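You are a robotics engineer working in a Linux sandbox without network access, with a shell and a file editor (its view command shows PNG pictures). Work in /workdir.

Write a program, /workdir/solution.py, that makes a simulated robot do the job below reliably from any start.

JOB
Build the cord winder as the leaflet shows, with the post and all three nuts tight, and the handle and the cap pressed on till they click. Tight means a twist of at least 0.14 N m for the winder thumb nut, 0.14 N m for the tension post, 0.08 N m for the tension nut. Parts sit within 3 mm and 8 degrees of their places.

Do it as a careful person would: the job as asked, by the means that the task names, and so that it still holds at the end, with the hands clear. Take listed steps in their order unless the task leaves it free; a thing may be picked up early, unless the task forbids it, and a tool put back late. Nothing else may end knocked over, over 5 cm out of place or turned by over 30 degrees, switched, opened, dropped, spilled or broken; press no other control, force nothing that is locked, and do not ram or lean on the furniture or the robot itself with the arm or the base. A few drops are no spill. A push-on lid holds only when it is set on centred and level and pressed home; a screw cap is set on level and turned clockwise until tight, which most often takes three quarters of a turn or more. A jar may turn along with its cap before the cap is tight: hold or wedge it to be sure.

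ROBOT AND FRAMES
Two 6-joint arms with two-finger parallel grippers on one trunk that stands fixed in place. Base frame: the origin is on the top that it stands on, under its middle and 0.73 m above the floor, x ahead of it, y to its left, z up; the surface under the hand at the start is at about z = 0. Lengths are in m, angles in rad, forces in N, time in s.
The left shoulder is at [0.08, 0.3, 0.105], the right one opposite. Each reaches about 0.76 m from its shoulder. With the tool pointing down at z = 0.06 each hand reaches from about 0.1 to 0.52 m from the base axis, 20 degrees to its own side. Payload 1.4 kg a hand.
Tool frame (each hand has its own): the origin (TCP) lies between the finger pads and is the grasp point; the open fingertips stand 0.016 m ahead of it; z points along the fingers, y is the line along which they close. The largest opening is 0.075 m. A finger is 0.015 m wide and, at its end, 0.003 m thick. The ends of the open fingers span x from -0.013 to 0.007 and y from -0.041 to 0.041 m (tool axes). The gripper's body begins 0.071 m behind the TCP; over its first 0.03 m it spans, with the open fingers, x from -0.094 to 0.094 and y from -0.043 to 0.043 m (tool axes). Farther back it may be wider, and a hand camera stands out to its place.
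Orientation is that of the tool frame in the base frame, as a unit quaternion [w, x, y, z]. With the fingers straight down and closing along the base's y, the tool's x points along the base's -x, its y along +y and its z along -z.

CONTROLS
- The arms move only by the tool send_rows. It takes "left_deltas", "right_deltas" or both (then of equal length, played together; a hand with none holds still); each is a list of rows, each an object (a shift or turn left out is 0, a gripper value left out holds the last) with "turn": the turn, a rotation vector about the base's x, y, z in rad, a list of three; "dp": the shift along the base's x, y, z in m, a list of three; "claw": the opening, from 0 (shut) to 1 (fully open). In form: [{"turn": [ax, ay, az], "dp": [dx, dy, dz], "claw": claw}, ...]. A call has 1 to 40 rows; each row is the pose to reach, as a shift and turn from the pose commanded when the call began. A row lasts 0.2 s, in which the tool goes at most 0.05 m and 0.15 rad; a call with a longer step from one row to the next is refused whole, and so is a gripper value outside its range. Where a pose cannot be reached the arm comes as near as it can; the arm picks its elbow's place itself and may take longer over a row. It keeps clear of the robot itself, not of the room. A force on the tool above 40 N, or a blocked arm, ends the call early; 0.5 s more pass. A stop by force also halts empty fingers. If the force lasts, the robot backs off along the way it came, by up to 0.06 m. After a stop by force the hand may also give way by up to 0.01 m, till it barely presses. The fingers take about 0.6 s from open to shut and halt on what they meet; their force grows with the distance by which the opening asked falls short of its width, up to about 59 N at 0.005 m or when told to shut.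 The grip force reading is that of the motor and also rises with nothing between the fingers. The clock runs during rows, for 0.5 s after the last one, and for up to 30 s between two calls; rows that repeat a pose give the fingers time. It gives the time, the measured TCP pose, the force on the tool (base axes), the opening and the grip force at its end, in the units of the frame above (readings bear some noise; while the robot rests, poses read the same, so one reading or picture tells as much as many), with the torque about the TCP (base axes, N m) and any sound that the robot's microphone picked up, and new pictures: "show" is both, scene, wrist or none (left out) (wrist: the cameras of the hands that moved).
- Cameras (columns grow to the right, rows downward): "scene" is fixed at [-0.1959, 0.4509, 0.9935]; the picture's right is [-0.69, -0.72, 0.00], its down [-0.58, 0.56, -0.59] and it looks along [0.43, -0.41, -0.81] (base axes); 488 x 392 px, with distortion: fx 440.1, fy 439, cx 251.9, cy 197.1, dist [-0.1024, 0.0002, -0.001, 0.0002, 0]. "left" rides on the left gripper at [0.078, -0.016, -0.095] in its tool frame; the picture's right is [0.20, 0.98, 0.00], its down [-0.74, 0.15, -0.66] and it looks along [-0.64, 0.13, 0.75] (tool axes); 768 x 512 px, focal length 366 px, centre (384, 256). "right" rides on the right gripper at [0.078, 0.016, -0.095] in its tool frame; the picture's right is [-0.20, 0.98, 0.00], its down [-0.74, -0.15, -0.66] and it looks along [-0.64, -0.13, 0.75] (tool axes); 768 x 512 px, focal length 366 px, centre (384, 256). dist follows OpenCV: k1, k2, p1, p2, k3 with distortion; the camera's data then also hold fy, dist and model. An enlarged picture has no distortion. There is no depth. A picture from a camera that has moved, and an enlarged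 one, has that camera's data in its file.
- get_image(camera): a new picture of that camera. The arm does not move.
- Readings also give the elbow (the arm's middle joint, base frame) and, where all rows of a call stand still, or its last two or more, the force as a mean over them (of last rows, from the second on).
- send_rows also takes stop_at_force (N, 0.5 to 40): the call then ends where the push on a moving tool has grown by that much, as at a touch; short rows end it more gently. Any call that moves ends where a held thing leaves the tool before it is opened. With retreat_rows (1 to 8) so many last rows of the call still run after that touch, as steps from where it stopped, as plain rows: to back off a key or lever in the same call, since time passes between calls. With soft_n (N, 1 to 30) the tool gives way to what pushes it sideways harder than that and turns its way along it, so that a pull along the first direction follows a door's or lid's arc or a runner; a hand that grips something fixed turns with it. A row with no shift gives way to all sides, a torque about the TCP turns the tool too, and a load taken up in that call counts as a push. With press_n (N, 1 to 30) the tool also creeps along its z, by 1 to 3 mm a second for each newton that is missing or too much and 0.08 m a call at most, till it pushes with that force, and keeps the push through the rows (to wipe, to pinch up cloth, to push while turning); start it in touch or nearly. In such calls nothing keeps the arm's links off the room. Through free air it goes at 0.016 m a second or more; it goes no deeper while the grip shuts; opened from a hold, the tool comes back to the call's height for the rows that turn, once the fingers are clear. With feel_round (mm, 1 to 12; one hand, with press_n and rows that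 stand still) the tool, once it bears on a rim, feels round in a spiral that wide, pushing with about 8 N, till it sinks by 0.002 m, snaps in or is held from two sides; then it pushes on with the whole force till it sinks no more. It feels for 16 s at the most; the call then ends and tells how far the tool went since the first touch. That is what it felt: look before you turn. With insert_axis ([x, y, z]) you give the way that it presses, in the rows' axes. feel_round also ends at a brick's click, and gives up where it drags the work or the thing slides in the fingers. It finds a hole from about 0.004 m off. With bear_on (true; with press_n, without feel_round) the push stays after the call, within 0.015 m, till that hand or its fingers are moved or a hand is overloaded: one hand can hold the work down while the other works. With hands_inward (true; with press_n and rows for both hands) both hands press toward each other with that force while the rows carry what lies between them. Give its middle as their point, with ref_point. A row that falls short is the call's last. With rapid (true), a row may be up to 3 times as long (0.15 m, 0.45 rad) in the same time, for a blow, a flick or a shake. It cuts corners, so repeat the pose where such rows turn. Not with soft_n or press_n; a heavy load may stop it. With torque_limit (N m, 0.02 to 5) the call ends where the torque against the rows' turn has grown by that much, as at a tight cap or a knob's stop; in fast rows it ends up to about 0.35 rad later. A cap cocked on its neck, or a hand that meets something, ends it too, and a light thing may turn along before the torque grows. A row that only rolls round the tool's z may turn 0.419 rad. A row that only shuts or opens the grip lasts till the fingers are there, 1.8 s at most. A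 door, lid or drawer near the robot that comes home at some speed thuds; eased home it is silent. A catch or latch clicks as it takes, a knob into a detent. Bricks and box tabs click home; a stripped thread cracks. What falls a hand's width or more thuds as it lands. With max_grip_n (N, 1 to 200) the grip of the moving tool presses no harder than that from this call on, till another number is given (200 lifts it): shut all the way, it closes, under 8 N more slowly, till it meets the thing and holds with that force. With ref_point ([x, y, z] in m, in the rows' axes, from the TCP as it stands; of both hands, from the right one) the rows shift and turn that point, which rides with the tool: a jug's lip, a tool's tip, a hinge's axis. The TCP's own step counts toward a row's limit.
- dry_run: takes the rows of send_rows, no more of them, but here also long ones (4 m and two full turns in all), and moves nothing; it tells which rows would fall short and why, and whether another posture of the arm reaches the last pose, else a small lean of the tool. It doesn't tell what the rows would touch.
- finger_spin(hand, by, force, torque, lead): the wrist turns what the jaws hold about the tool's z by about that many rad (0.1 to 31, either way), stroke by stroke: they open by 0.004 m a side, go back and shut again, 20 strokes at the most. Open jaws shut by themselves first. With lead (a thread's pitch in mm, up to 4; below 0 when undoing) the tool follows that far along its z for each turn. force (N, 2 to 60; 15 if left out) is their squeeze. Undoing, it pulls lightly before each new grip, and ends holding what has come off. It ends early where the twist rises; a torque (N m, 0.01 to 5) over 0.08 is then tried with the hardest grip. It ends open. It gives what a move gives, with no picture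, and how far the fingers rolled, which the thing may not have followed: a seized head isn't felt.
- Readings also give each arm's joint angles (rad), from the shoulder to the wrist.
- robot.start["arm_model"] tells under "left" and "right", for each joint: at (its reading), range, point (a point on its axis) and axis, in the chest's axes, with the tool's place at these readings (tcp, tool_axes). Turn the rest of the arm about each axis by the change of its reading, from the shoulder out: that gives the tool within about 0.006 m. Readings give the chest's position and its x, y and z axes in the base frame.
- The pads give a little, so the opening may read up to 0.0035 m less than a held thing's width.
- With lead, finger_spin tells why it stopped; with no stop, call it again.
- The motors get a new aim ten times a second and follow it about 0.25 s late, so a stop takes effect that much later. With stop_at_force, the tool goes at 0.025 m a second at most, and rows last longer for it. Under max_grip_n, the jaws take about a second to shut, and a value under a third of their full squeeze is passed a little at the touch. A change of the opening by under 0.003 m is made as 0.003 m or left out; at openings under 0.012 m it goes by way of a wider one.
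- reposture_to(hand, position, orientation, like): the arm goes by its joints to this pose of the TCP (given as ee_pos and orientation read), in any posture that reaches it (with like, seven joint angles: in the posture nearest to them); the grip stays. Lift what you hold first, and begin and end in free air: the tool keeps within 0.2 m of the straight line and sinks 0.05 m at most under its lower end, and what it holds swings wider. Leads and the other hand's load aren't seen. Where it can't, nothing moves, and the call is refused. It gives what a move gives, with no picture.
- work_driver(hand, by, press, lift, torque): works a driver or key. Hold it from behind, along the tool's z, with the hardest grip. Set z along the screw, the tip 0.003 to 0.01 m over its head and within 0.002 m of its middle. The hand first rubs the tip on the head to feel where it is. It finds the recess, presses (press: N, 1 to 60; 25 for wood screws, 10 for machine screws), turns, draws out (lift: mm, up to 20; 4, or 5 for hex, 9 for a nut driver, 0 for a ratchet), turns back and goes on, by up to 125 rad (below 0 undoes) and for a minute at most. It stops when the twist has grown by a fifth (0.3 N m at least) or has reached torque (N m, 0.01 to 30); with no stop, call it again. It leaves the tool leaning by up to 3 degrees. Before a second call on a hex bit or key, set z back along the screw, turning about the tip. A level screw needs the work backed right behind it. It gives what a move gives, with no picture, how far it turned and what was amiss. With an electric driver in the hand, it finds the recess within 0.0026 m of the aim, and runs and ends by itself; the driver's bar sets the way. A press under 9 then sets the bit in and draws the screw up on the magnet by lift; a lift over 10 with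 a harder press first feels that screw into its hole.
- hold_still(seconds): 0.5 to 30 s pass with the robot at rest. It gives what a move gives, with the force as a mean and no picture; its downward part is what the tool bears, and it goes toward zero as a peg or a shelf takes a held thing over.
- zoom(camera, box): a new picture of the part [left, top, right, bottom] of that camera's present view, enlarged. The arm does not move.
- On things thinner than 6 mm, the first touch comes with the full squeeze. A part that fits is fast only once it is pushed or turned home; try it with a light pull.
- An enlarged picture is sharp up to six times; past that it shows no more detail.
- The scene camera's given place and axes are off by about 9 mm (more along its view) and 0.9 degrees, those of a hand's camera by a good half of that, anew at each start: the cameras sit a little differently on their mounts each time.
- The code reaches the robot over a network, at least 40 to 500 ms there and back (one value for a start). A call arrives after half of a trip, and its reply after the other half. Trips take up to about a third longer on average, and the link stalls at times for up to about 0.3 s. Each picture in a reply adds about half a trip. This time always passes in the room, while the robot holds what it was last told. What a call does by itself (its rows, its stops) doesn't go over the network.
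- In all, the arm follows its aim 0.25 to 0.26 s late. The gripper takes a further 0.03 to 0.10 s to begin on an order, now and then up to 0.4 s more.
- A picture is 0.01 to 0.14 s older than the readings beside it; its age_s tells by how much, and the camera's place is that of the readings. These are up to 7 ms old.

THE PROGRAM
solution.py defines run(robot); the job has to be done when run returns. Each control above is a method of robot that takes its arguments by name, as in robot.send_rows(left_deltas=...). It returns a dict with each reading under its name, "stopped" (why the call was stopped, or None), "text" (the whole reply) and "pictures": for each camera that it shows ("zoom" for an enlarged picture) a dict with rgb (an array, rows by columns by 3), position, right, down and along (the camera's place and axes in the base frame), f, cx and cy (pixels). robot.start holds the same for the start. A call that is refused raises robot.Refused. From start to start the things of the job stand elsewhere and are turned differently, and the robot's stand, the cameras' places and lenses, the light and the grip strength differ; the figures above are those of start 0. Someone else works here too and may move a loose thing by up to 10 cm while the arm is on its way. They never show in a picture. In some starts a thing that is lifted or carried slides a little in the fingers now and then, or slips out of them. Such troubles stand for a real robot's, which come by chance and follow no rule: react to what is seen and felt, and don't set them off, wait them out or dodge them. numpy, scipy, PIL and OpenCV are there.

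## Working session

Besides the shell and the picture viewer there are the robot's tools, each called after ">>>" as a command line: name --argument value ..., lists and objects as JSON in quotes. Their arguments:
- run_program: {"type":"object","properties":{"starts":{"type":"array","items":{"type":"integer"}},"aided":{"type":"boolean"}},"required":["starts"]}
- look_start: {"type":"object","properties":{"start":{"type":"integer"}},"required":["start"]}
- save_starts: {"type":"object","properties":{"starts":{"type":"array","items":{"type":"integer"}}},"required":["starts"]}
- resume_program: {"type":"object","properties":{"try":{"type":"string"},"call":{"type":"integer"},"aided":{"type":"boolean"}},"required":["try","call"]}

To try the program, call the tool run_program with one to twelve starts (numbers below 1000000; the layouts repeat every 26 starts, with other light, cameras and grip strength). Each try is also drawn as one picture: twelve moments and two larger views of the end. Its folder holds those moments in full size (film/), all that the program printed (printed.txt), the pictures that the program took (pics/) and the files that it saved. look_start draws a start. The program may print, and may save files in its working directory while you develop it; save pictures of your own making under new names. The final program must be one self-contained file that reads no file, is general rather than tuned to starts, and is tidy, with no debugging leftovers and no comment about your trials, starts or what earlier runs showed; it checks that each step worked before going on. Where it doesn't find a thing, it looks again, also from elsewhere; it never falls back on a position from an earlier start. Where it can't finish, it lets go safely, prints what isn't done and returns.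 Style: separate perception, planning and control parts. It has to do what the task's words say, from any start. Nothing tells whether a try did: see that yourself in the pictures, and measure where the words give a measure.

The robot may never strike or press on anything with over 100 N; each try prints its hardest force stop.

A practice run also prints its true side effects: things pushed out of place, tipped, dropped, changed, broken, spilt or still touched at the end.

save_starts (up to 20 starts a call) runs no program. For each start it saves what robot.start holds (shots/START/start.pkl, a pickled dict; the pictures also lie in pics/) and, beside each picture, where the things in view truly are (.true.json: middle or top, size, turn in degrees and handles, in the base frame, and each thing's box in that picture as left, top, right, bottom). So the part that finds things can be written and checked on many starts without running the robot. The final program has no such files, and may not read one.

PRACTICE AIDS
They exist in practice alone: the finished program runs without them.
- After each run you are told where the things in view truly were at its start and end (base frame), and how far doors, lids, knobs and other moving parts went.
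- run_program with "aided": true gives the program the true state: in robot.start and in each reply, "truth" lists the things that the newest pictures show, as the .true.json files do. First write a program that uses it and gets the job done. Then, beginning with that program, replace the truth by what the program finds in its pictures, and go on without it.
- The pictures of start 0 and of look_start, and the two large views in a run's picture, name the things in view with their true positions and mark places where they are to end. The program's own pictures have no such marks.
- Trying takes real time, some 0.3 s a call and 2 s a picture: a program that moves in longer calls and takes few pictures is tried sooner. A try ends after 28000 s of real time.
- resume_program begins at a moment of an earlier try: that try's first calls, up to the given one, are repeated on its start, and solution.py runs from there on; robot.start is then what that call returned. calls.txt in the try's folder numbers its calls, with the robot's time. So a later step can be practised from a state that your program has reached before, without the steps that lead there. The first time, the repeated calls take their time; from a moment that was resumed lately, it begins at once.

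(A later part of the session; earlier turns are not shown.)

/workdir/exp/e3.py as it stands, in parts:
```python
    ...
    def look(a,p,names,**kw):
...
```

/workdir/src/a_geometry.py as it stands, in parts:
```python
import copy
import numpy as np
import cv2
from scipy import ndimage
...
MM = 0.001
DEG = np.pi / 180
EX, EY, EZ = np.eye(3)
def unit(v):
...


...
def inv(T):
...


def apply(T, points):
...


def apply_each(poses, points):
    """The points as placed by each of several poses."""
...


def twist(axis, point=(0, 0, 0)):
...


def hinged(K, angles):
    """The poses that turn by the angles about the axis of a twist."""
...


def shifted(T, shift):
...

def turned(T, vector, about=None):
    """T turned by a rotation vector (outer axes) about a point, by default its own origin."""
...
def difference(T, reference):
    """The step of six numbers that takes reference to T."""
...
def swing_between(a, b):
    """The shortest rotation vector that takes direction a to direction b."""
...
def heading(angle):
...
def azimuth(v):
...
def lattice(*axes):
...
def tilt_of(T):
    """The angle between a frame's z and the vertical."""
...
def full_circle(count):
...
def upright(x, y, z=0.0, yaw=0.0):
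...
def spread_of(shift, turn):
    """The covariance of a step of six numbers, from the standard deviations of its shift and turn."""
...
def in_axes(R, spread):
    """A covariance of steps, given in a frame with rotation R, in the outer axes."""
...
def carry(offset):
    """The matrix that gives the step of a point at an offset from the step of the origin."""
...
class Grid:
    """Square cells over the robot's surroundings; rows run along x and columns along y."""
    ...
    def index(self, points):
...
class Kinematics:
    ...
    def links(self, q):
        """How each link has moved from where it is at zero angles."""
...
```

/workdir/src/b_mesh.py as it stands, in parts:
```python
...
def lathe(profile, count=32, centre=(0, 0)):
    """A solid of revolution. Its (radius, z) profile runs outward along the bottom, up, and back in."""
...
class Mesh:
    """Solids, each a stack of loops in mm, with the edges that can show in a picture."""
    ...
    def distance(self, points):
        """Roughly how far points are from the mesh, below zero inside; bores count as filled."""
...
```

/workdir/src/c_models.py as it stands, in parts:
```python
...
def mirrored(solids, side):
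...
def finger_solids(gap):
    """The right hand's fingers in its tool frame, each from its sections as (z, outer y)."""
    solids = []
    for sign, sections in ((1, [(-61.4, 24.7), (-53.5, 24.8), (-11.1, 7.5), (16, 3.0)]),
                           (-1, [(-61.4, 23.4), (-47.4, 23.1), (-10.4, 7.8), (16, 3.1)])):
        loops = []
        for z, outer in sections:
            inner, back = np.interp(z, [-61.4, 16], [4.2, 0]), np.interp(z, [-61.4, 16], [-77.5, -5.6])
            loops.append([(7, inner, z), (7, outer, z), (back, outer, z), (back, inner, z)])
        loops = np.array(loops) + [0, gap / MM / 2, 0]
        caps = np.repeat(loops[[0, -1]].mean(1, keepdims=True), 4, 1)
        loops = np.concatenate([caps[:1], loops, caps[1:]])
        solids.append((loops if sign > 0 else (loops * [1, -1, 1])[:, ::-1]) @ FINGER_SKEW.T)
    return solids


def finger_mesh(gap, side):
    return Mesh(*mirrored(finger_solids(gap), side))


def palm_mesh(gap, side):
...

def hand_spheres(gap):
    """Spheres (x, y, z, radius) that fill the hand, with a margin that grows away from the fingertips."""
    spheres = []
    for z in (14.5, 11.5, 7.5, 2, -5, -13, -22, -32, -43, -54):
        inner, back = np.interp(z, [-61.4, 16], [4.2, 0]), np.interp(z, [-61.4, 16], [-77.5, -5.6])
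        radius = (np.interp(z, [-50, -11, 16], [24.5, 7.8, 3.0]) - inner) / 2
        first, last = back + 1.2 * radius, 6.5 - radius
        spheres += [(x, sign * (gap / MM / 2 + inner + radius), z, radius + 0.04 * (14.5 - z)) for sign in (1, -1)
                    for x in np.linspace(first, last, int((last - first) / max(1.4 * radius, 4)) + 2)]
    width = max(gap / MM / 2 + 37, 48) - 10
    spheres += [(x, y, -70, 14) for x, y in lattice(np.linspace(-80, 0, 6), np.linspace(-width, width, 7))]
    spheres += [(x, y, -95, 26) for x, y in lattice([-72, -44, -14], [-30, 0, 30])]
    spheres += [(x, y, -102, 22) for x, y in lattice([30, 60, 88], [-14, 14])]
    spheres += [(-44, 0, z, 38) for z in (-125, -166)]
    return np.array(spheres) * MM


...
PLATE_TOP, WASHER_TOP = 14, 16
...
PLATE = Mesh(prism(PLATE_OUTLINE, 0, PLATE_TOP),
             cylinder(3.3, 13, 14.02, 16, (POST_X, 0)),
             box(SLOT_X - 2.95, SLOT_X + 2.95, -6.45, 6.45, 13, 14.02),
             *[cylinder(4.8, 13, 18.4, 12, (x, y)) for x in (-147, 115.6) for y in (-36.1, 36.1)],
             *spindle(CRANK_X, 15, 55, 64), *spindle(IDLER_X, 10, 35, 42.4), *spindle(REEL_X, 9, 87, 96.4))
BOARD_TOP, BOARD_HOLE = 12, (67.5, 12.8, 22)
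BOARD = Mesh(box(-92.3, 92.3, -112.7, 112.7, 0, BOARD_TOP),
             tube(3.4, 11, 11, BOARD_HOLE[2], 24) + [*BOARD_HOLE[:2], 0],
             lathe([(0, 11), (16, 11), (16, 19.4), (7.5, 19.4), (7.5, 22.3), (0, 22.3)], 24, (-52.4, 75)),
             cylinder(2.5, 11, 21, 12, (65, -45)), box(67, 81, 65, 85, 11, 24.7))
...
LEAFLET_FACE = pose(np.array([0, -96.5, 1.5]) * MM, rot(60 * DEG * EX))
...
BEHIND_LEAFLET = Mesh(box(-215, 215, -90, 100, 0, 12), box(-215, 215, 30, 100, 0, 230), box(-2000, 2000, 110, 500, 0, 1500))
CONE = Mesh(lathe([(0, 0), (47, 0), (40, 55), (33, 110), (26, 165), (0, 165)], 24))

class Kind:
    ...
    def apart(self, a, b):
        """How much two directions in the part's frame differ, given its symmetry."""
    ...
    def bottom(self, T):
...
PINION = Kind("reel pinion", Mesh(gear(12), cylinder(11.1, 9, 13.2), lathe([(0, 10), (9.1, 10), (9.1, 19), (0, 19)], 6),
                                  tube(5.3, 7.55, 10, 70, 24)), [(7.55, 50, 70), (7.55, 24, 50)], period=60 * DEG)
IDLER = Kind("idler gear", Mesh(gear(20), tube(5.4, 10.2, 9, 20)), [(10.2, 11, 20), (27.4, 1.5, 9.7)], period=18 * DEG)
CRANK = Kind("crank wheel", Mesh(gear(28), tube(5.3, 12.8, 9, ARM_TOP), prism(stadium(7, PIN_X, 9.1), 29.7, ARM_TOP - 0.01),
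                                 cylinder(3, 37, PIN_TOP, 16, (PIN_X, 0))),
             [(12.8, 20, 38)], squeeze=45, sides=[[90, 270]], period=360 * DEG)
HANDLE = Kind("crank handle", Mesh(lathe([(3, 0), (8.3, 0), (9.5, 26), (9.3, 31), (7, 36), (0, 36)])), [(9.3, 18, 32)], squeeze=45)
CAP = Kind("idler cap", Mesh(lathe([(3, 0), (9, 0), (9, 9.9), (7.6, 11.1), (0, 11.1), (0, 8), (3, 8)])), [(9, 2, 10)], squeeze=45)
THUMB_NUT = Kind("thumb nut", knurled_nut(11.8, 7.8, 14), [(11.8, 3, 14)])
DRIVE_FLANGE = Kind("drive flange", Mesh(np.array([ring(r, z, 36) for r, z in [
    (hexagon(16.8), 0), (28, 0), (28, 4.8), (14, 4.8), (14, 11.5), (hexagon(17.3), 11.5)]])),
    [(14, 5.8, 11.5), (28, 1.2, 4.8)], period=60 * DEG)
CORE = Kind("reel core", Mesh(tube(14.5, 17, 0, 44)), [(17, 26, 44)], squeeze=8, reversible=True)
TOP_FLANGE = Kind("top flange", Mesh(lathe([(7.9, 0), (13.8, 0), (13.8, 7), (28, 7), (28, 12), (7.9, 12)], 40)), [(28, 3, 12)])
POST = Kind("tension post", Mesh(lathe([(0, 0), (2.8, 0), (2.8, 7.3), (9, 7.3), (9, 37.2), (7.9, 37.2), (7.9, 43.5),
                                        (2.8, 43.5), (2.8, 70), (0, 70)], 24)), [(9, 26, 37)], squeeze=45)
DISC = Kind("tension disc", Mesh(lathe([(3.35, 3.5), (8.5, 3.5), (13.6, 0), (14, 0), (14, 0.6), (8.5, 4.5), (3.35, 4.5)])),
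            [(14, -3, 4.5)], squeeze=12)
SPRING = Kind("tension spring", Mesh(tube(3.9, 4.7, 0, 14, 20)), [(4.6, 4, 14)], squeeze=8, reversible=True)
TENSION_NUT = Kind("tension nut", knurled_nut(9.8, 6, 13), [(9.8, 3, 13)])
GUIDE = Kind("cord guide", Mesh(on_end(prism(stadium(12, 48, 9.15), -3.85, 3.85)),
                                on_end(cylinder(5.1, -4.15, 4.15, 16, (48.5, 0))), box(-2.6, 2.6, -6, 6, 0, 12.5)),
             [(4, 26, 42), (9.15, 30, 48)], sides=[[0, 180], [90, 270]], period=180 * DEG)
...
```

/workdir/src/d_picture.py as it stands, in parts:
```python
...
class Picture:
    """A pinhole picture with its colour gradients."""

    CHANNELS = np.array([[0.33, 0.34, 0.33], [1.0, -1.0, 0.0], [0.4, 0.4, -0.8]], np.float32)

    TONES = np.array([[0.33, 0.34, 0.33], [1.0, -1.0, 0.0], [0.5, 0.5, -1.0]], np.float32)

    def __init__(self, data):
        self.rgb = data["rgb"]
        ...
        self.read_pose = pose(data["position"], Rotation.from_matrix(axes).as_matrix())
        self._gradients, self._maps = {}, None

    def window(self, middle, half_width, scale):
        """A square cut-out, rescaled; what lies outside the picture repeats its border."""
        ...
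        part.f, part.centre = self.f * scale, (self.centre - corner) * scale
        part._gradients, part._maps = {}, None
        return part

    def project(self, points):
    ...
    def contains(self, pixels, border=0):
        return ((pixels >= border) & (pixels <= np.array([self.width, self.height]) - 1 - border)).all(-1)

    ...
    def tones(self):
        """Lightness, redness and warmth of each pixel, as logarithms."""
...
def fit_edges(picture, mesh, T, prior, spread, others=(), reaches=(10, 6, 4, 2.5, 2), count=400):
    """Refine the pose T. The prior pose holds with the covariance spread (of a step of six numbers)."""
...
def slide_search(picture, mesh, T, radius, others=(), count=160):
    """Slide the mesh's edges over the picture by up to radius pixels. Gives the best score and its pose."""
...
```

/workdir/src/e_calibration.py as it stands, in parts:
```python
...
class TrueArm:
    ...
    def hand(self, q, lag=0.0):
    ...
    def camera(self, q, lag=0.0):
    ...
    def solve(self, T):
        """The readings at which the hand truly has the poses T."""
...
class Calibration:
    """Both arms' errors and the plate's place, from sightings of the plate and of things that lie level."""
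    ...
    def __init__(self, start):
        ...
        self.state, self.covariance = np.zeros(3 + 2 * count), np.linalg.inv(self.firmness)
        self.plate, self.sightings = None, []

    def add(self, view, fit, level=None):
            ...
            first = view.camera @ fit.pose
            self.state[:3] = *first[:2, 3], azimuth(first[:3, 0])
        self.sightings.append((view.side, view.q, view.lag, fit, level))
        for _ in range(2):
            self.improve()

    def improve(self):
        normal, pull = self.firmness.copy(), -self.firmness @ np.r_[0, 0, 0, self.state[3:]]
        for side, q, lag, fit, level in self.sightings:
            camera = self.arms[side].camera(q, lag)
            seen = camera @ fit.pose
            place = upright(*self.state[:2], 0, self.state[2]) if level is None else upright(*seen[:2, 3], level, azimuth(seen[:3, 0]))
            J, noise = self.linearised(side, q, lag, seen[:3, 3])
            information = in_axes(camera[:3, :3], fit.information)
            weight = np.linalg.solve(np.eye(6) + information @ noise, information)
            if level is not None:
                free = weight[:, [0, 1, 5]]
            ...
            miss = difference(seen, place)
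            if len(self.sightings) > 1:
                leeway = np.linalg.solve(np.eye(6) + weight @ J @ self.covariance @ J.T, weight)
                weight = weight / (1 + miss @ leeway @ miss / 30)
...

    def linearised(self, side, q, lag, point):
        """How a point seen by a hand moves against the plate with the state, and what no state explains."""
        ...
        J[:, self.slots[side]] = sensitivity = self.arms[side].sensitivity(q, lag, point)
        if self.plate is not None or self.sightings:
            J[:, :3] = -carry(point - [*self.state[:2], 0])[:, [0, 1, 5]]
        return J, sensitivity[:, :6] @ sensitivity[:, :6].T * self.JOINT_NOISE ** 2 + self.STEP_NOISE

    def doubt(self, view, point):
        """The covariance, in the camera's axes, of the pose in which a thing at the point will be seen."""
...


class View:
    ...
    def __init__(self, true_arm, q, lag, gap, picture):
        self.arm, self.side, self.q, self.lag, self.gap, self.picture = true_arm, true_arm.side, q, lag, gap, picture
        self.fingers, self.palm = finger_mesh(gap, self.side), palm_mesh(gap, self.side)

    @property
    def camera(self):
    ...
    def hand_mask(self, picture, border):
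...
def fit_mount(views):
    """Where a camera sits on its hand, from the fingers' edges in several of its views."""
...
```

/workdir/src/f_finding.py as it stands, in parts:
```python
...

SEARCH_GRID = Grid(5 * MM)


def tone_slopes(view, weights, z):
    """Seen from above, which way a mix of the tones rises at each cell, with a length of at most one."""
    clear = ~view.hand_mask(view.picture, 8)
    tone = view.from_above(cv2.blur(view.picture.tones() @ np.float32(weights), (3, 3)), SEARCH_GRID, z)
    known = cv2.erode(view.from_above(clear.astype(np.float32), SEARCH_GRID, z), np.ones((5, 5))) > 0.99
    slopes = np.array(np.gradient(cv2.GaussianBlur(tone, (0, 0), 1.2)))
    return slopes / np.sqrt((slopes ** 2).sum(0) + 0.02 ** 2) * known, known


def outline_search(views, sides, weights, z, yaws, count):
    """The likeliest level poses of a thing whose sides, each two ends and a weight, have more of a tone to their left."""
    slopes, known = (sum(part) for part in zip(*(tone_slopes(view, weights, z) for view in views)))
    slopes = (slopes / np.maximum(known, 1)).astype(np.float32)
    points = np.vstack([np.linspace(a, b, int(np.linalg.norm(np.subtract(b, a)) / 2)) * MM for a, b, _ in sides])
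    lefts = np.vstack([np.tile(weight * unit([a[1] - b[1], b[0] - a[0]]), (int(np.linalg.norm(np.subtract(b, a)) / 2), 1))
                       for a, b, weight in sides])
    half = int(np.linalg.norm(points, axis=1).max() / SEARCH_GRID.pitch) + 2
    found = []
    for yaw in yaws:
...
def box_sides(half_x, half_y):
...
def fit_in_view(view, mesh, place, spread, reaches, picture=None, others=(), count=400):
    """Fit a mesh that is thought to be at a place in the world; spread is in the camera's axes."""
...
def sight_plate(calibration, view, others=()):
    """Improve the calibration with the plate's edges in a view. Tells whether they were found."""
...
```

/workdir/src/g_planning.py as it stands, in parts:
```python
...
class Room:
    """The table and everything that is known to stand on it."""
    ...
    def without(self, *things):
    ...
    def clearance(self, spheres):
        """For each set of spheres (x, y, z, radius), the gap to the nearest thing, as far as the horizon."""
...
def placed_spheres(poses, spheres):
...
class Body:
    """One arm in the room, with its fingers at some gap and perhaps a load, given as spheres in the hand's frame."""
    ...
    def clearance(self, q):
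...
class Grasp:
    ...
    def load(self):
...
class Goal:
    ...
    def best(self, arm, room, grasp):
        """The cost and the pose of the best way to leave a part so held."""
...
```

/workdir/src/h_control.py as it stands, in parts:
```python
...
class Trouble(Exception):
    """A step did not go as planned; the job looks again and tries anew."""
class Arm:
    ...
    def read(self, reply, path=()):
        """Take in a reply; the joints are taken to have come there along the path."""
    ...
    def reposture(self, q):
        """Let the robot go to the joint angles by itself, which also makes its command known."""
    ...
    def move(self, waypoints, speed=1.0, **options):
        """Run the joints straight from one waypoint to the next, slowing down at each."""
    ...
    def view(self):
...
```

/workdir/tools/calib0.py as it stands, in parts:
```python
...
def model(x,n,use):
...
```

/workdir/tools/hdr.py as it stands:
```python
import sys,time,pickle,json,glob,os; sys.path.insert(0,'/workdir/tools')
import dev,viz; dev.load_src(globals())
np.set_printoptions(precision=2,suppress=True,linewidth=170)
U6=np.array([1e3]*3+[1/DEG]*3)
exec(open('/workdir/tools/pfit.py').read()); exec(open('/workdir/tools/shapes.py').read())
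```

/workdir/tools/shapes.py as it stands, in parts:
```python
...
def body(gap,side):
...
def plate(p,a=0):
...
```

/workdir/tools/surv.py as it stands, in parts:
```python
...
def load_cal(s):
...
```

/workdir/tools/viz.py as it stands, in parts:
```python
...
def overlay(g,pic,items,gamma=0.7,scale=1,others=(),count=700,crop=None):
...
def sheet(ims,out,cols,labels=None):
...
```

```bash
cd /workdir && python3 - <<'E'
s=open('src/d_picture.py').read()
s=s.replace('''        self._gradients, self._maps = {}, None

    def window''','''        self.bounds = np.array([[0.0, 0.0], [self.width - 1, self.height - 1]])
        self._gradients, self._maps = {}, None

    def window''')
s=s.replace('''        part._gradients, part._maps = {}, None
        return part
''','''        part.bounds = np.clip((self.bounds - corner) * scale, 0, side - 1)
        part._gradients, part._maps = {}, None
        return part

    def around(self, point, radius, pitch):
        """The window that shows what lies within a radius of a point (camera's axes), with pitch metres to a pixel."""
        per_metre = self.f / max(point[2], 0.03)
        half_width = radius * per_metre * min(np.linalg.norm(point) / max(point[2], 0.03), 1.5)
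        return self.window(self.project(point), half_width, min(1 / (pitch * per_metre), 2.5))
''')
s=s.replace("((pixels >= border) & (pixels <= np.array([self.width, self.height]) - 1 - border)).all(-1)","((pixels >= self.bounds[0] + border) & (pixels <= self.bounds[1] - border)).all(-1)")
s=s.replace('''[0.4, 0.4, -0.8]], np.float32)

    TONES''','''[0.4, 0.4, -0.8]], np.float32)
    TONES''')
open('src/d_picture.py','w').write(s)

s=open('src/e_calibration.py').read()
s=s.replace('''        self.plate, self.sightings = None, []
''','''        self.mean, self.plate, self.sightings, self.anchored = self.state.copy(), None, [], False
''')
s=s.replace('''            self.state[:3] = *first[:2, 3], azimuth(first[:3, 0])
''','''            self.mean[:3] = self.state[:3] = *first[:2, 3], azimuth(first[:3, 0])
''')
s=s.replace('''        for _ in range(2):
            self.improve()

''','''        for _ in range(2):
            self.improve()
        if self.anchored:
            self.anchor()

    def anchor(self):
        """Fix the plate's place, so that the world's frame stays as it is, and sum up the sightings so far."""
        self.firmness = np.linalg.inv(self.covariance)
        self.firmness[:3, :3] += np.eye(3) * (not self.anchored) * 1e10
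        self.covariance, self.mean = np.linalg.inv(self.firmness), self.state.copy()
        self.sightings, self.anchored = [], True

''')
s=s.replace("-self.firmness @ np.r_[0, 0, 0, self.state[3:]]","self.firmness @ (self.mean - self.state)")
s=s.replace("            if len(self.sightings) > 1:\n","            if self.plate is not None:\n")
s=s.replace('''        if self.plate is not None or self.sightings:
            J[:, :3] = -carry(point - [*self.state[:2], 0])[:, [0, 1, 5]]
''','''        J[:, :3] = -carry(point - [*self.state[:2], 0])[:, [0, 1, 5]]
''')
s=s.replace('''    def doubt(self, view, point):''','''    def gain(self, side, q):
        """How much a sighting of the plate at these readings would tell."""
        J, noise = self.linearised(side, q, 0.0, self.plate[:3, 3])
        return np.linalg.slogdet(np.eye(6) + np.linalg.solve(noise + spread_of(0.5 * MM, 0.2 * DEG), J @ self.covariance @ J.T))[1]

    def doubt(self, view, point):''')
s=s.replace('''        self.fingers, self.palm = finger_mesh(gap, self.side), palm_mesh(gap, self.side)
''','''        self.fingers, self.palm = hand_meshes(round(gap, 4), self.side)
''')
open('src/e_calibration.py','w').write(s)

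s=open('src/c_models.py').read()
a=s.index("def finger_mesh"); b=s.index("def hand_spheres")
s=s[:a]+'''@functools.lru_cache(32)
def hand_meshes(gap, side):
    """The fingers and the palm."""
    half = gap / MM / 2
    palm = [box(-87, 8, -half - 26, -half + 37, -75, -59), box(-87, -3, -48, 48, -100, -64)]
    return Mesh(*mirrored(finger_solids(gap), side)), Mesh(*mirrored(palm, side))


'''+s[b:]
s=s.replace("[(7, inner, z), (7, outer, z),","[(6.3, inner, z), (6.3, outer, z),").replace("[-77.5, -5.6])\n            loops","[-78.2, -6.3])\n            loops")
open('src/c_models.py','w').write(s)
s=open('src/a_geometry.py').read()
s=s.replace("import copy\n","import copy\nimport functools\n")
open('src/a_geometry.py','w').write(s)

s=open('src/f_finding.py').read()
s=s.replace('''SEARCH_GRID = Grid(5 * MM)
''','''SEARCH_GRID = Grid(5 * MM)


class Thing:
    """A shape at a place in the world; a part has a kind, too."""

    def __init__(self, mesh, T, kind=None):
        self.mesh, self.pose, self.kind = mesh, T, kind

    @property
    def middle(self):
        return apply(self.pose, self.mesh.centre)


def hiding(view, things, point, radius):
    """The hand and the things that may hide something within a radius of a point, with their poses in the camera's axes."""
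    eye, back = view.camera[:3, 3], inv(view.camera)
    sight = np.linspace(point, eye, 24)
    near = [thing for thing in things if thing.mesh.distance(apply(inv(thing.pose), sight)).min() < radius + 8 * MM]
    return view.hand_parts + [(thing.mesh, back @ thing.pose) for thing in near]
''')
s+='''

def coarse_pitch(mesh):
    return np.clip(mesh.size / 34, 0.25 * MM, 0.9 * MM)


def fit_closely(picture, mesh, T, prior, spread, others):
    """Fit a part whose pose T is right within about two millimetres; all is in the camera's axes."""
    for pitch, reaches in ((coarse_pitch(mesh), (6, 4, 3)), (coarse_pitch(mesh) / 2.4, (5, 3.5, 2.5, 2.5))):
        window = picture.around(apply(T, mesh.centre), mesh.size + 10 * pitch, pitch)
        fit = fit_edges(window, mesh, T, prior, spread, others, reaches, 300)
        T = fit.pose
    return fit


def turns_to_try(kind, T):
    """The turns about the vertical that give a part in the pose T a new look."""
    if abs(T[2, 2]) > 0.98:
        steps = {0: 1, 18: 4, 60: 8, 180: 12, 360: 56}[round(kind.period / DEG)]
        return np.arange(steps) * kind.period / steps
    return full_circle(24)[:12 if kind.reversible else 24]


def level_under(things, point):
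    """The height of the plate or the board at a point, or else of the table."""
    for mesh, top in ((PLATE, PLATE_TOP), (BOARD, BOARD_TOP)):
        for thing in things:
            if thing.mesh is mesh and mesh.distance(apply(inv(thing.pose), [[*point[:2], 5 * MM]]))[0] < 0:
                return top * MM
    return 0.0


def along_sight(view, T, point, rise):
    """T moved along the line of sight through a point till it lies higher by rise."""
    sight = point - view.camera[:3, 3]
    return shifted(T, sight * rise / min(sight[2], -0.02))


def resting_guesses(view, kind, point, things):
    """The poses in which a part could rest with its middle on the line of sight through a point."""
    for rest in kind.rests:
        T = shifted(rest, point - apply(rest, kind.mesh.centre))
        raised = along_sight(view, T, point, BOARD_TOP * MM - kind.bottom(T))
        T = along_sight(view, T, point, level_under(things, apply(raised, kind.mesh.centre)) - kind.bottom(T))
        yield from hinged(twist(EZ, apply(T, kind.mesh.centre)), turns_to_try(kind, T)) @ T


def at_rest(view, kind, T, things):
    """The resting pose that is next to T as the view sees it, or None."""
    down = -T[2, :3]
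    rest = min(kind.rests, key=lambda rest: kind.apart(down, -rest[2, :3]))
    if kind.apart(down, -rest[2, :3]) > 10 * DEG:
        return None
    face = -rest[2, :3]
    if not kind.sides:
        face = np.r_[unit(down[:2]) * np.linalg.norm(face[:2]), abs(face[2]) * np.sign(down[2]) if kind.reversible else face[2]]
    middle = apply(T, kind.mesh.centre)
    T = turned(T, swing_between(T[:3, :3] @ face, -EZ), middle)
    raised = along_sight(view, T, middle, BOARD_TOP * MM - kind.bottom(T))
    levels = {level_under(things, apply(raised, kind.mesh.centre)), level_under(things, middle)}
    level = min(levels, key=lambda level: abs(level - kind.bottom(T)))
    return along_sight(view, T, middle, level - kind.bottom(T))


def fit_part(view, picture, kind, T, things):
    """Fit a part near a pose in the world, resting on level ground unless the picture says otherwise."""
    back, R = inv(view.camera), view.camera[:3, :3].T
    others = hiding(view, things, apply(T, kind.mesh.centre), kind.mesh.size)
    fit = fit_closely(picture, kind.mesh, back @ T, back @ T, spread_of(8 * MM, 12 * DEG), others)
    rest = at_rest(view, kind, view.camera @ fit.pose, things)
    if rest is not None:
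        spread = in_axes(R, spread_of([5 * MM, 5 * MM, 1.2 * MM], [0.6 * DEG, 0.6 * DEG, 10 * DEG]))
        level = fit_closely(picture, kind.mesh, back @ rest, back @ rest, spread, others)
        if level.support > fit.support - 0.08:
            return level
    return fit


def search_part(view, picture, kind, point, radius, things, tries=3):
    """The best fit of a part in any pose within a radius of a point."""
    back, mesh, pitch = inv(view.camera), kind.mesh, coarse_pitch(kind.mesh) * 1.3
    window = picture.around(apply(back, point), mesh.size + radius, pitch)
    others = hiding(view, things, point, mesh.size)
    pixels = int(radius * window.f / apply(back, point)[2])
    found = sorted((slide_search(window, mesh, back @ T, pixels, others) for T in resting_guesses(view, kind, point, things)),
                   key=lambda item: -item[0])
    return max((fit_part(view, picture, kind, view.camera @ T, things) for _, T in found[:tries]), key=lambda fit: fit.support)
'''
open('src/f_finding.py','w').write(s)

s=open('src/g_planning.py').read()
s+='''

def random_postures(arm, count=20000):
    """Joint angles with the hand well over the table and its camera looking down."""
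    low, high = [-2.0, -0.7, -0.6, -1.7, -0.9, -1.95], [2.0, 0.9, 0.8, -0.08, 0.9, 1.95]
    q = np.random.default_rng(1).uniform(low, high, (count, 6))
    hands = arm.hand(q)
    return q[(hands[:, 2, 3] > 0.09) & (hands[:, 2, 3] < 0.42) & ((hands @ arm.mount)[:, 2, 2] < -0.45)]


def sharpness(view, q, points):
    """For each posture and point, the pixels to a millimetre of table; zero where the hand's camera would not see it."""
    cameras = view.arm.camera(q)
    seen = apply_each(inv(cameras), points)
    pixels = view.picture.project(seen)
    u, v = np.clip(pixels, 0, view.picture.bounds[1]).astype(int).transpose(2, 0, 1)
    clear = view.picture.contains(pixels, 20) & (seen[..., 2] > 0.05) & ~view.hand_mask(view.picture, 16)[v, u]
    distances = np.linalg.norm(seen, axis=-1)
    steepness = (cameras[:, None, 2, 3] - points[:, 2]) / distances
    return clear * (steepness > 0.45) * view.picture.f * MM / distances * np.sqrt(np.abs(steepness))


def first_reachable(body, start, postures, tries=12):
    """The route to the first of the postures that is clear of everything and can be got to, or None."""
    for batch in np.array_split(postures, len(postures) // 60 + 1):
        for q in batch[body.clearance(batch) > Body.MARGIN + 4 * MM] if len(batch) else ():
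            route, tries = body.route(start, q), tries - 1
            if route or not tries:
                return route
    return None
'''
open('src/g_planning.py','w').write(s)
E
sed -i 's/^exec(open(.\/workdir\/tools\/pfit.py.).read()); exec.*$//' tools/hdr.py
cat > tools/t4.py <<'E'
exec(open('/workdir/tools/hdr.py').read()); exec(open('tools/surv.py').read())
KN={'crank wheel':CRANK,'idler gear':IDLER,'reel pinion':PINION,'drive flange':DRIVE_FLANGE,'reel core':CORE,'top flange':TOP_FLANGE,'tension disc':DISC,'tension spring':SPRING,'cord guide':GUIDE,'winder thumb nut':THUMB_NUT,'idler cap':CAP,'crank handle':HANDLE,'tension post':POST,'tension nut':TENSION_NUT}
ims=[];lab=[]
for s in map(int,sys.argv[1].split(',')):
    cal,V,truth=load_cal(s)
    things=[Thing(PLATE,cal.plate)]+[Thing(BOARD,upright(*th['centre'][:2],0,th['yaw']*DEG)) for th in truth if 'board' in th['name']]
    for th in truth:
        kind=KN.get(th['name'])
        if not kind: continue
        c=np.array(th['centre']); best=None
        for v in V[2:]:
            px=v.pixels(c); d=np.linalg.norm(v.camera[:3,3]-c)
            if apply(inv(v.camera),c)[2]>.05 and v.picture.contains(px,25) and not v.hand_mask(v.picture,22)[int(px[1]),int(px[0])] and (best is None or d<best[0]): best=d,v
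        if not best: continue
        v=best[1]; S=apply(inv(v.camera),c)
        p=max((Picture(t) for t in v.tiles()),key=lambda p:-np.abs((p.project(S)-[384,256])/[384,256]).max())
        t=time.time(); f=search_part(v,p,kind,c,.015,things); W=v.camera@f.pose
        ims.append(viz.overlay(globals(),p,[(kind.mesh,f.pose)],crop=150,count=130)); lab.append(f"{f.support:.2f} t{tilt_of(W)/DEG:.0f}/{th['tilt']} z{kind.bottom(W)*1e3:.0f} {time.time()-t:.1f}")
viz.sheet(ims,'v/a.png',12,lab)
E
python3 tools/t4.py 1,2,7,8
```

```text
(no output)
```

View /workdir/v/a.png

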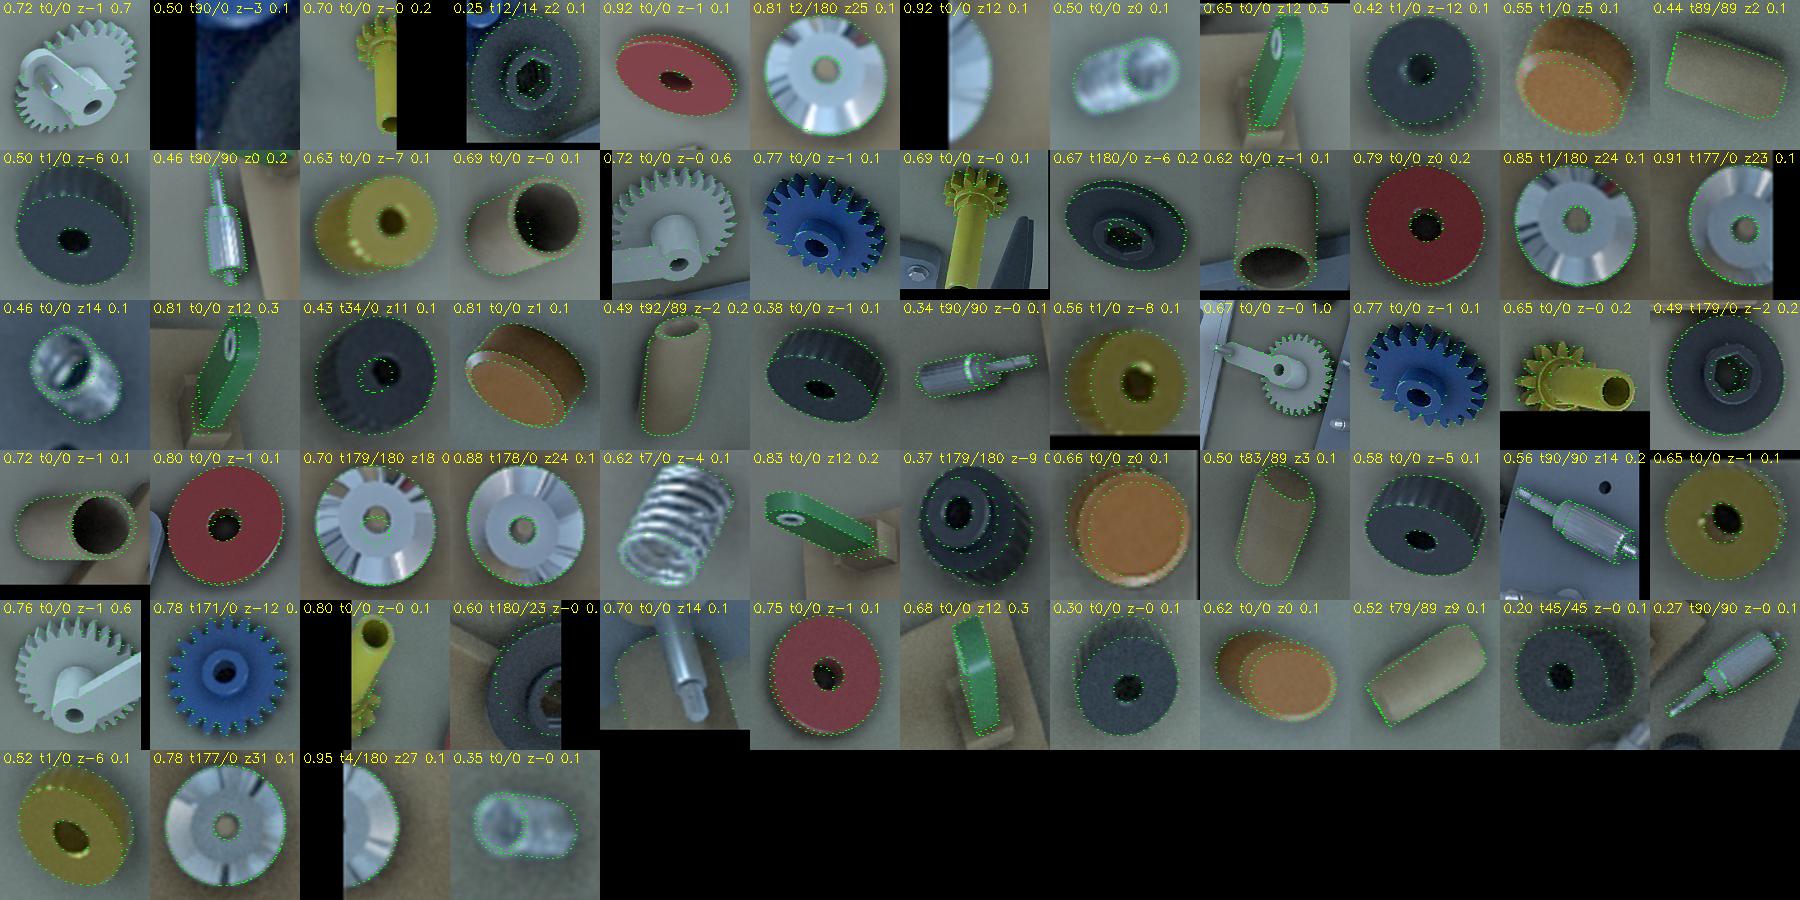

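```bash
cd /workdir && cat > tools/t5.py <<'E'
exec(open('/workdir/tools/hdr.py').read()); exec(open('tools/surv.py').read())
ims=[];lab=[]
for s in (0,3,4,9):
    cal,V,truth=load_cal(s)
    it=[(LEAFLET,upright(*th['centre'][:2],0,th['yaw']*DEG)@LEAFLET_FACE) for th in truth if 'leaflet' in th['name']]+[(CONE,upright(*th['centre'][:2])) for th in truth if 'cone' in th['name']]
    for i in (3,4,5,7,12):
        v=V[i]; im=viz.overlay(globals(),v.picture,[(m,inv(v.camera)@T) for m,T in it],scale=.47,count=300); ims.append(im); lab.append(f'{s} {v.side} {i}')
viz.sheet(ims,'v/a.png',5,lab)
E
python3 tools/t5.py
```

```text
(no output)
```

View /workdir/v/a.png

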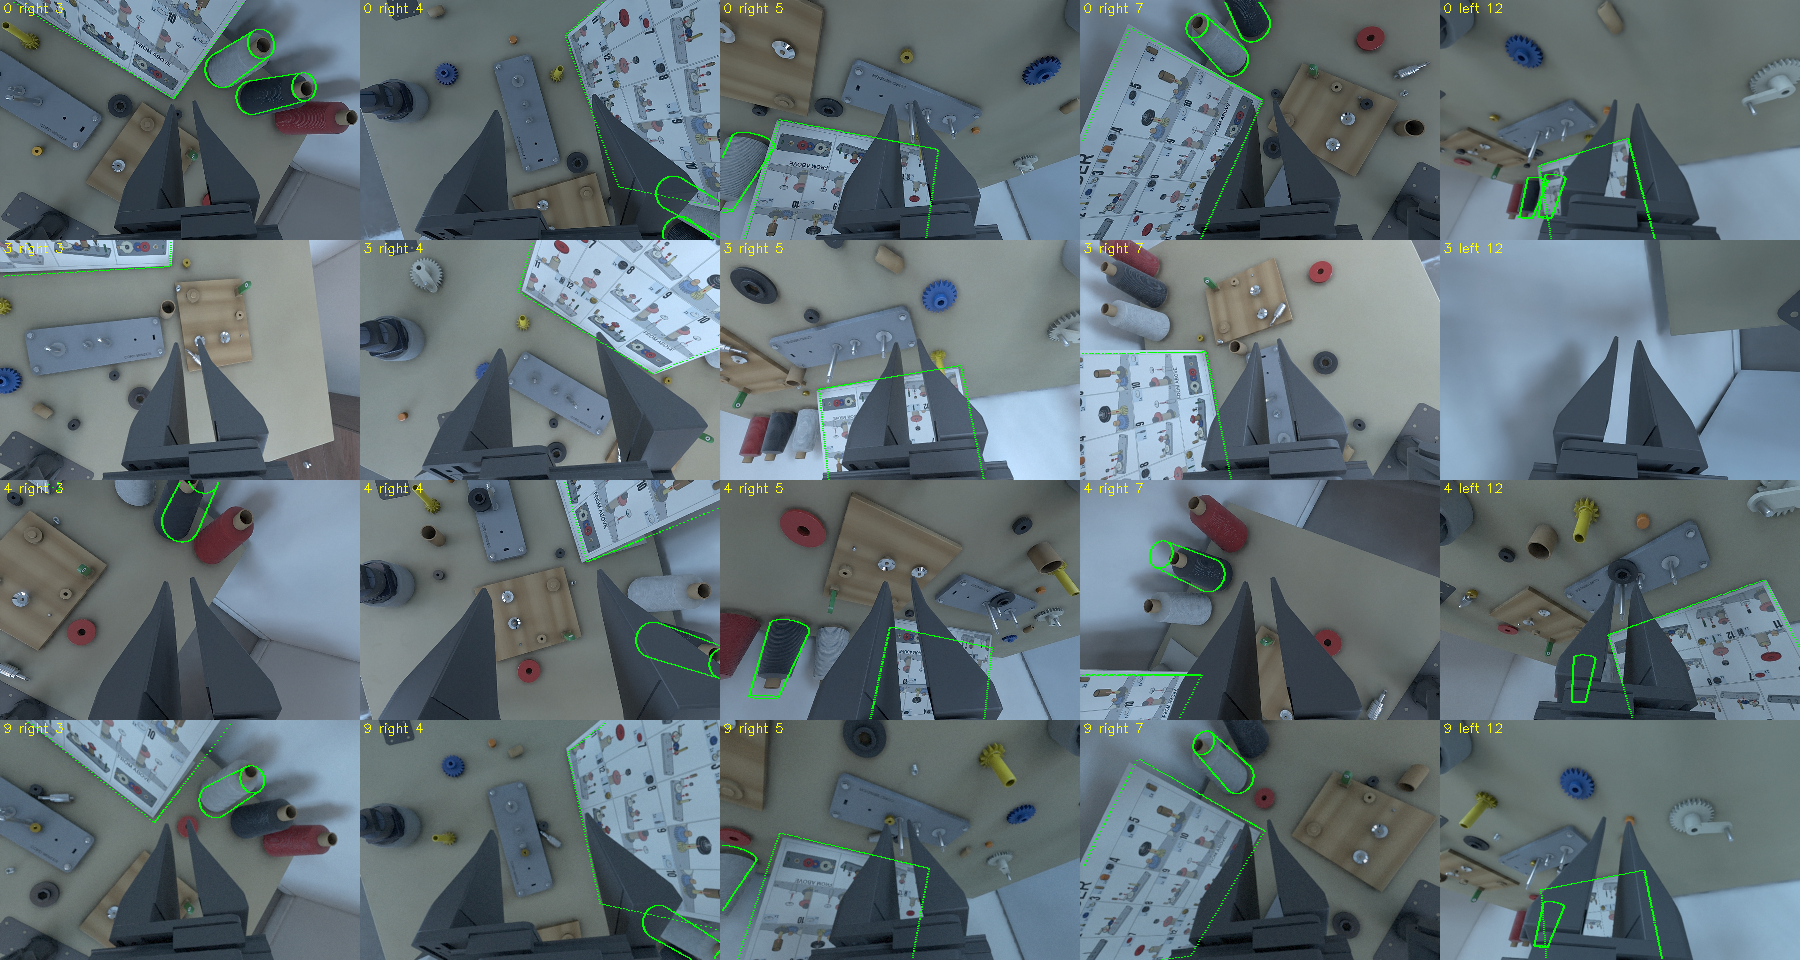

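```bash
cd /workdir && python3 - <<'E'
s=open('src/f_finding.py').read()
s=s.replace('''def coarse_pitch(mesh):''','''def find_board(views):
    """The board's pose, or None."""
    best, most = None, 0.0
    for score, place in outline_search(views, box_sides(92.3, 112.7), [0, 1, 1], BOARD_TOP * MM, np.arange(0, 180, 4) * DEG, 3):
        for view in sorted(views, key=lambda view: np.linalg.norm(view.pixels(place[:3, 3]) - view.picture.centre))[:3]:
            spread = in_axes(view.camera[:3, :3].T, spread_of([10 * MM, 10 * MM, 3 * MM], [0.5 * DEG, 0.5 * DEG, 4 * DEG]))
            fits = [fit_in_view(view, BOARD, place @ upright(0, 0, 0, turn), spread, (12, 8, 5, 3, 2, 2), count=600)
                    for turn in (0, np.pi)]
            fit = max(fits, key=lambda fit: fit.support)
            if score > 0.15 and fit.support > 0.4 and fit.visible > 0.6 and fit.support * fit.visible > most:
                best, most = view.camera @ fit.pose, fit.support * fit.visible
    return None if best is None else upright(*best[:2, 3], 0, azimuth(best[:3, 0]))


def find_leaflet(views):
    """The pose of the leaflet's stand, from its white face against the table, or None."""
    rim = np.array([(x, 0, 0, 1) for x in np.linspace(-195, 195, 14)]
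                   + [(side * 211, y, -side, 0) for side in (1, -1) for y in np.linspace(20, 160, 5)])
    images = [(view, view.picture.tones() @ np.float32([1, 0, -2]), view.hand_mask(view.picture, 8)) for view in views]

    def scores(places, offset):
        poses = hinged(twist(EZ), places[:, 2])
        poses[:, :2, 3] = places[:, :2]
        pairs = np.vstack([np.c_[rim[:, :2] + sign * offset * rim[:, 2:], np.zeros(len(rim))] for sign in (1, -1)]) * MM
        points = apply_each(poses @ LEAFLET_FACE, pairs).astype(np.float32)
        total, count = 0.0, 1e-3
        for view, whiteness, hand in images:
            pixels = view.pixels(points)
            u, v = np.clip(pixels, 0, view.picture.bounds[1]).astype(int).transpose(2, 0, 1)
            seen = np.logical_and(*np.split(view.picture.contains(pixels) & ~hand[v, u], 2, axis=1))
            total = total + seen * np.tanh(np.subtract(*np.split(whiteness[v, u], 2, axis=1)) / 0.4)
            count = count + seen
        return (total / np.maximum(count, 1)).mean(1)

    found = []
    for yaw in np.arange(-155, -24, 5) * DEG:
        places = lattice(np.arange(0.3, 0.8, 0.02), np.arange(-0.5, 0.5, 0.02), [yaw])
        merit = scores(places, 20)
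        found.append((merit.max(), places[merit.argmax()]))
    refined = []
    for _, place in sorted(found, key=lambda item: -item[0])[:4]:
        for offset in (12, 6, 4):
            steps = np.linspace(-1.5, 1.5, 7) * offset
            places = place + lattice(steps * MM, steps * MM, steps * 0.25 * DEG)
            merit = scores(places, offset)
            place = places[merit.argmax()]
        refined.append((merit.max(), place))
    merit, (x, y, yaw) = max(refined, key=lambda item: item[0])
    return upright(x, y, 0, yaw) if merit > 0.4 else None


def coarse_pitch(mesh):''')
open('src/f_finding.py','w').write(s)
s=open('src/c_models.py').read()
s=s.replace("CONE = Mesh(lathe([(0, 0), (47, 0), (40, 55), (33, 110), (26, 165), (0, 165)], 24))","CONE = Mesh(lathe([(0, 0), (47, 0), (44, 70), (37, 145), (17, 145), (15, 165), (0, 165)], 24))")
open('src/c_models.py','w').write(s)
E
python3 tools/t3.py | tail -6
cat > tools/t5.py <<'E'
exec(open('/workdir/tools/hdr.py').read()); exec(open('tools/surv.py').read())
for s in range(12):
    cal,V,truth=load_cal(s); W=[V[i] for i in (3,4,5,6,7,11,12,13) if s!=3 or i<9]
    t=time.time(); Lf=find_leaflet(W); t1=time.time(); B=find_board(W); t2=time.time()
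    e=[None if T is None else difference(T,[upright(*th['centre'][:2],0,th['yaw']*DEG) for th in truth if k in th['name']][0])[[0,1,5]]*U6[[0,1,5]] for T,k in((Lf,'leaflet'),(B,'board'))]
    print(s,*e,round(t1-t,1),round(t2-t1,1))
E
python3 tools/t5.py
```

```text
right 10 
 [-0.02  0.17  0.34 -0.12 -0.19 -0.26 -0.18 -0.25  0.29 -0.03  0.25 -0.03 -0.12 -0.02  0.01 -0.29  0.08 -0.07 -0.76 -0.14 -0.83 -0.    0.39  0.28 -0.44  0.06 -0.13  0.03] 
 [0.7  0.54 0.94 1.66 0.85 2.3  0.33 0.44 0.33 0.39 0.14 0.29 0.42 0.03 0.18 0.05 0.28 0.84 1.62 0.24 0.59 0.11 1.2  1.38 0.93 0.2  0.18 0.42]
left 2 
 [ 0.47 -0.59  0.61  0.26  0.35 -3.95 -0.15 -0.42  0.2  -0.33  0.24 -0.95  0.07 -0.02 -0.1  -0.26  0.1  -0.46 -2.87  0.31 -0.85  0.07 -0.32 -0.19 -1.06 -0.17 -0.09  0.8 ] 
 [0.47 0.17 0.1  0.16 0.49 0.04 0.15 0.45 0.02 0.05 0.01 0.18 0.01 0.02 0.22 0.13 0.1  0.46 1.36 0.11 0.03 0.07 0.25 0.23 0.01 0.02 0.09 0.03]
0 [ 1.  -5.  -1.5] [-0.58 -2.33 -0.52] 1.3 0.9
1 [-7. 10.  1.] [ 0.6  12.76  1.08] 1.3 0.9
2 [ 7.   1.  -0.5] [7.94 0.75 0.08] 1.3 0.9
3 [ 9.  -4.  -0.5] [ 4.9  -3.4  -0.25] 0.8 0.8
4 [-2.  4. -1.] [-5.96 -4.24  2.  ] 1.2 0.9
5 [15.    0.    0.25] [14.12  6.94  0.15] 1.3 0.9
6 [2.  3.  0.5] [2.11 1.92 0.48] 1.3 0.9
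7 [-3.   -5.   -0.25] [-5.79 -4.32 -0.63] 1.3 0.8
8 [ 5.   11.    0.75] [6.98 2.08 0.57] 1.3 0.9
9 [3.   9.   1.25] [9.01 1.64 0.91] 1.3 0.9
10 [-10.    -9.    -0.75] [-18.69 -10.54  -1.11] 1.2 0.8
11 [ 10.   -14.    -0.75] [  3.3  -12.45  -0.92] 1.2 0.8
```

```bash
cd /workdir && cat > src/i_rig.py <<'E'


# ======================================================================================
# Control: getting about and looking
# ======================================================================================

class Rig:
    """Both arms in the room. One of them works at a time, while the other is parked."""

    # Joint angles of the right arm, mirrored for the left one.
    FOLDED, PARKED = np.array([0, -0.45, 0.4, -0.1, 0, 0]), np.array([-1.6, -0.5, 0.4, -0.1, 0, 0])
    FIRST_VIEWS = np.array([[0.3, -0.2, -0.1, -0.1, 0.6, -1.9], [0.75, -0.55, 0.45, -0.1, 0, 0],
                            [1.05, -0.4, 0.2, -0.15, -0.6, 1.9], [0.45, -0.3, 0.1, -0.15, -0.8, 1.9]])

    def __init__(self, robot):
        self.calibration = Calibration(robot.start)
        self.arms = {side: Arm(robot, model) for side, model in self.calibration.arms.items()}
        self.room = Room([Thing(POLE, np.eye(4))] + [Thing(SHOULDER, upright(*arm.kinematics.origin[:2])) for arm in self.arms.values()])
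        self.postures = {side: random_postures(arm.model) for side, arm in self.arms.items()}
        self.working, self.last_view = None, {}

    @staticmethod
    def sided(arm, q):
        return q * (1 if arm.side == "right" else np.array([-1, 1, 1, 1, -1, -1]))

    def other(self, arm):
        return self.arms["left" if arm.side == "right" else "right"]

    def room_of(self, arm):
        """The room with the other arm parked in it."""
        other = self.other(arm)
        parked = upright(*other.kinematics.origin[:2], 0, self.sided(other, self.PARKED)[0])
        return Room([*self.room.things, Thing(FOLDED_ARM, parked)])

    def body(self, arm, gap=0.0, load=None, without=()):
        return Body(arm.model, self.room_of(arm).without(*without), max(gap, arm.gap), load)

    def use(self, arm):
        if self.working not in (None, arm):
            self.park(self.working)
        self.working = arm

    def park(self, arm):
        self.travel(arm, self.sided(arm, self.PARKED))
        self.working = None

    def travel(self, arm, q, gap=None, load=None, without=()):
        """Go to joint angles by a free route, setting the fingers to a gap on the way."""
        route = self.body(arm, gap or 0.0, load, without).route(arm.q, q)
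        if route is None:
            raise Trouble(f"there is no free way for the {arm.side} arm")
        arm.move(route, claw=gap)

    def look(self, arm):
        self.last_view[arm.side] = view = arm.view()
        return view

    def unfold(self):
        """Raise both hands, and park them."""
        for arm in self.arms.values():
            arm.reposture(np.r_[arm.q[0], self.FOLDED[1:]])
        for arm in self.arms.values():
            arm.move([self.sided(arm, self.PARKED)])

    def first_views(self, arm):
        """Look over the middle of the table from near the shoulder, and find where the camera sits on the hand."""
        views = []
        self.use(arm)
        for q, gap in zip(self.sided(arm, self.FIRST_VIEWS), (30 * MM, 15 * MM, FULL_OPENING, 15 * MM)):
            self.travel(arm, q, gap)
            views.append(self.look(arm))
        arm.model.mount, support = fit_mount(views)
        if support < 0.35:
            raise Trouble(f"the {arm.side} camera does not show its fingers")
        return views

    def calibrate(self, arm, count):
        """Look at the plate from the postures that tell most about the arm."""
        plate, postures, views = self.calibration.plate, self.postures[arm.side], []
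        outline = apply(plate, lattice(np.linspace(-150, 120, 6), [-45, 45], [PLATE_TOP]) * MM)
        quality = sharpness(self.last_view[arm.side], postures, outline)
        worth = np.sqrt(np.minimum(quality, 1.3).mean(1)) * ((quality > 0).mean(1) > 0.7)
        choice = np.argsort(-worth * np.random.default_rng(2).uniform(0.7, 1, len(worth)))[:min(300, (worth > 0).sum())]
        self.use(arm)
        choice = choice[self.body(arm).clearance(postures[choice]) > Body.MARGIN + 4 * MM][:80]
        for _ in range(min(count, len(choice))):
            choice = np.array(sorted(choice, key=lambda i: -worth[i] * self.calibration.gain(arm.side, postures[i])))
            route = first_reachable(self.body(arm), arm.q, postures[choice])
            if route is None:
                break
            arm.move(route)
            choice = choice[np.abs(postures[choice] - route[-1]).max(1) > 0.01]
            views.append(self.look(arm))
            sight_plate(self.calibration, views[-1])
        return views
E
python3 - <<'E'
exec(open('/workdir/tools/hdr.py').read())
st=pickle.load(open('shots/0/start.pkl','rb')); cal=Calibration(st); a=cal.arms['right']
for q in list(Rig.FIRST_VIEWS)+[Rig.FOLDED,Rig.PARKED,np.r_[-.8,Rig.PARKED[1:]]]:
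    L=a.links(q); S=np.vstack([placed_spheres(L[i],g) for i,g in ARM_SPHERES.items()]+[placed_spheres(a.hand(q),hand_spheres(.075))])
    print(q,((S[:,:3]-a.kinematics.origin)@heading(-45*DEG)+S[:,3]).max().round(3),a.hand(q)[:3,3],(S[:,0]+S[:,3]).max().round(3))
t=time.time(); P=random_postures(a); print(len(P),time.time()-t)
TT=pickle.load(open('v/truth.pkl','rb'))
for s in TT:
    l=[th for th in TT[s] if 'leaflet' in th['name']][0]; F=inv(upright(*l['centre'][:2],0,l['yaw']*DEG)); print(s,apply(F,[.08,.3,0])[1].round(3),end='; ')
E
```

```text
[ 0.3 -0.2 -0.1 -0.1  0.6 -1.9] 0.167 [ 0.28 -0.1   0.33] 0.363
[ 0.75 -0.55  0.45 -0.1   0.    0.  ] 0.085 [ 0.15 -0.22  0.17] 0.256
[ 1.05 -0.4   0.2  -0.15 -0.6   1.9 ] 0.11 [ 0.28 -0.17  0.28] 0.308
[ 0.45 -0.3   0.1  -0.15 -0.8   1.9 ] 0.238 [ 0.34 -0.33  0.32] 0.38
[ 0.   -0.45  0.4  -0.1   0.    0.  ] 0.207 [ 0.2  -0.3   0.17] 0.325
[-1.6 -0.5  0.4 -0.1  0.   0. ] 0.198 [ 0.06 -0.44  0.18] 0.135
[-0.8 -0.5  0.4 -0.1  0.   0. ] 0.253 [ 0.15 -0.4   0.18] 0.26
3000 0.08264899253845215
0 -0.429; 1 -0.195; 2 -0.197; 3 -0.082; 4 -0.457; 5 -0.463; 6 -0.144; 7 -0.172; 8 -0.524; 9 -0.485; 10 -0.196; 11 -0.169; 
```

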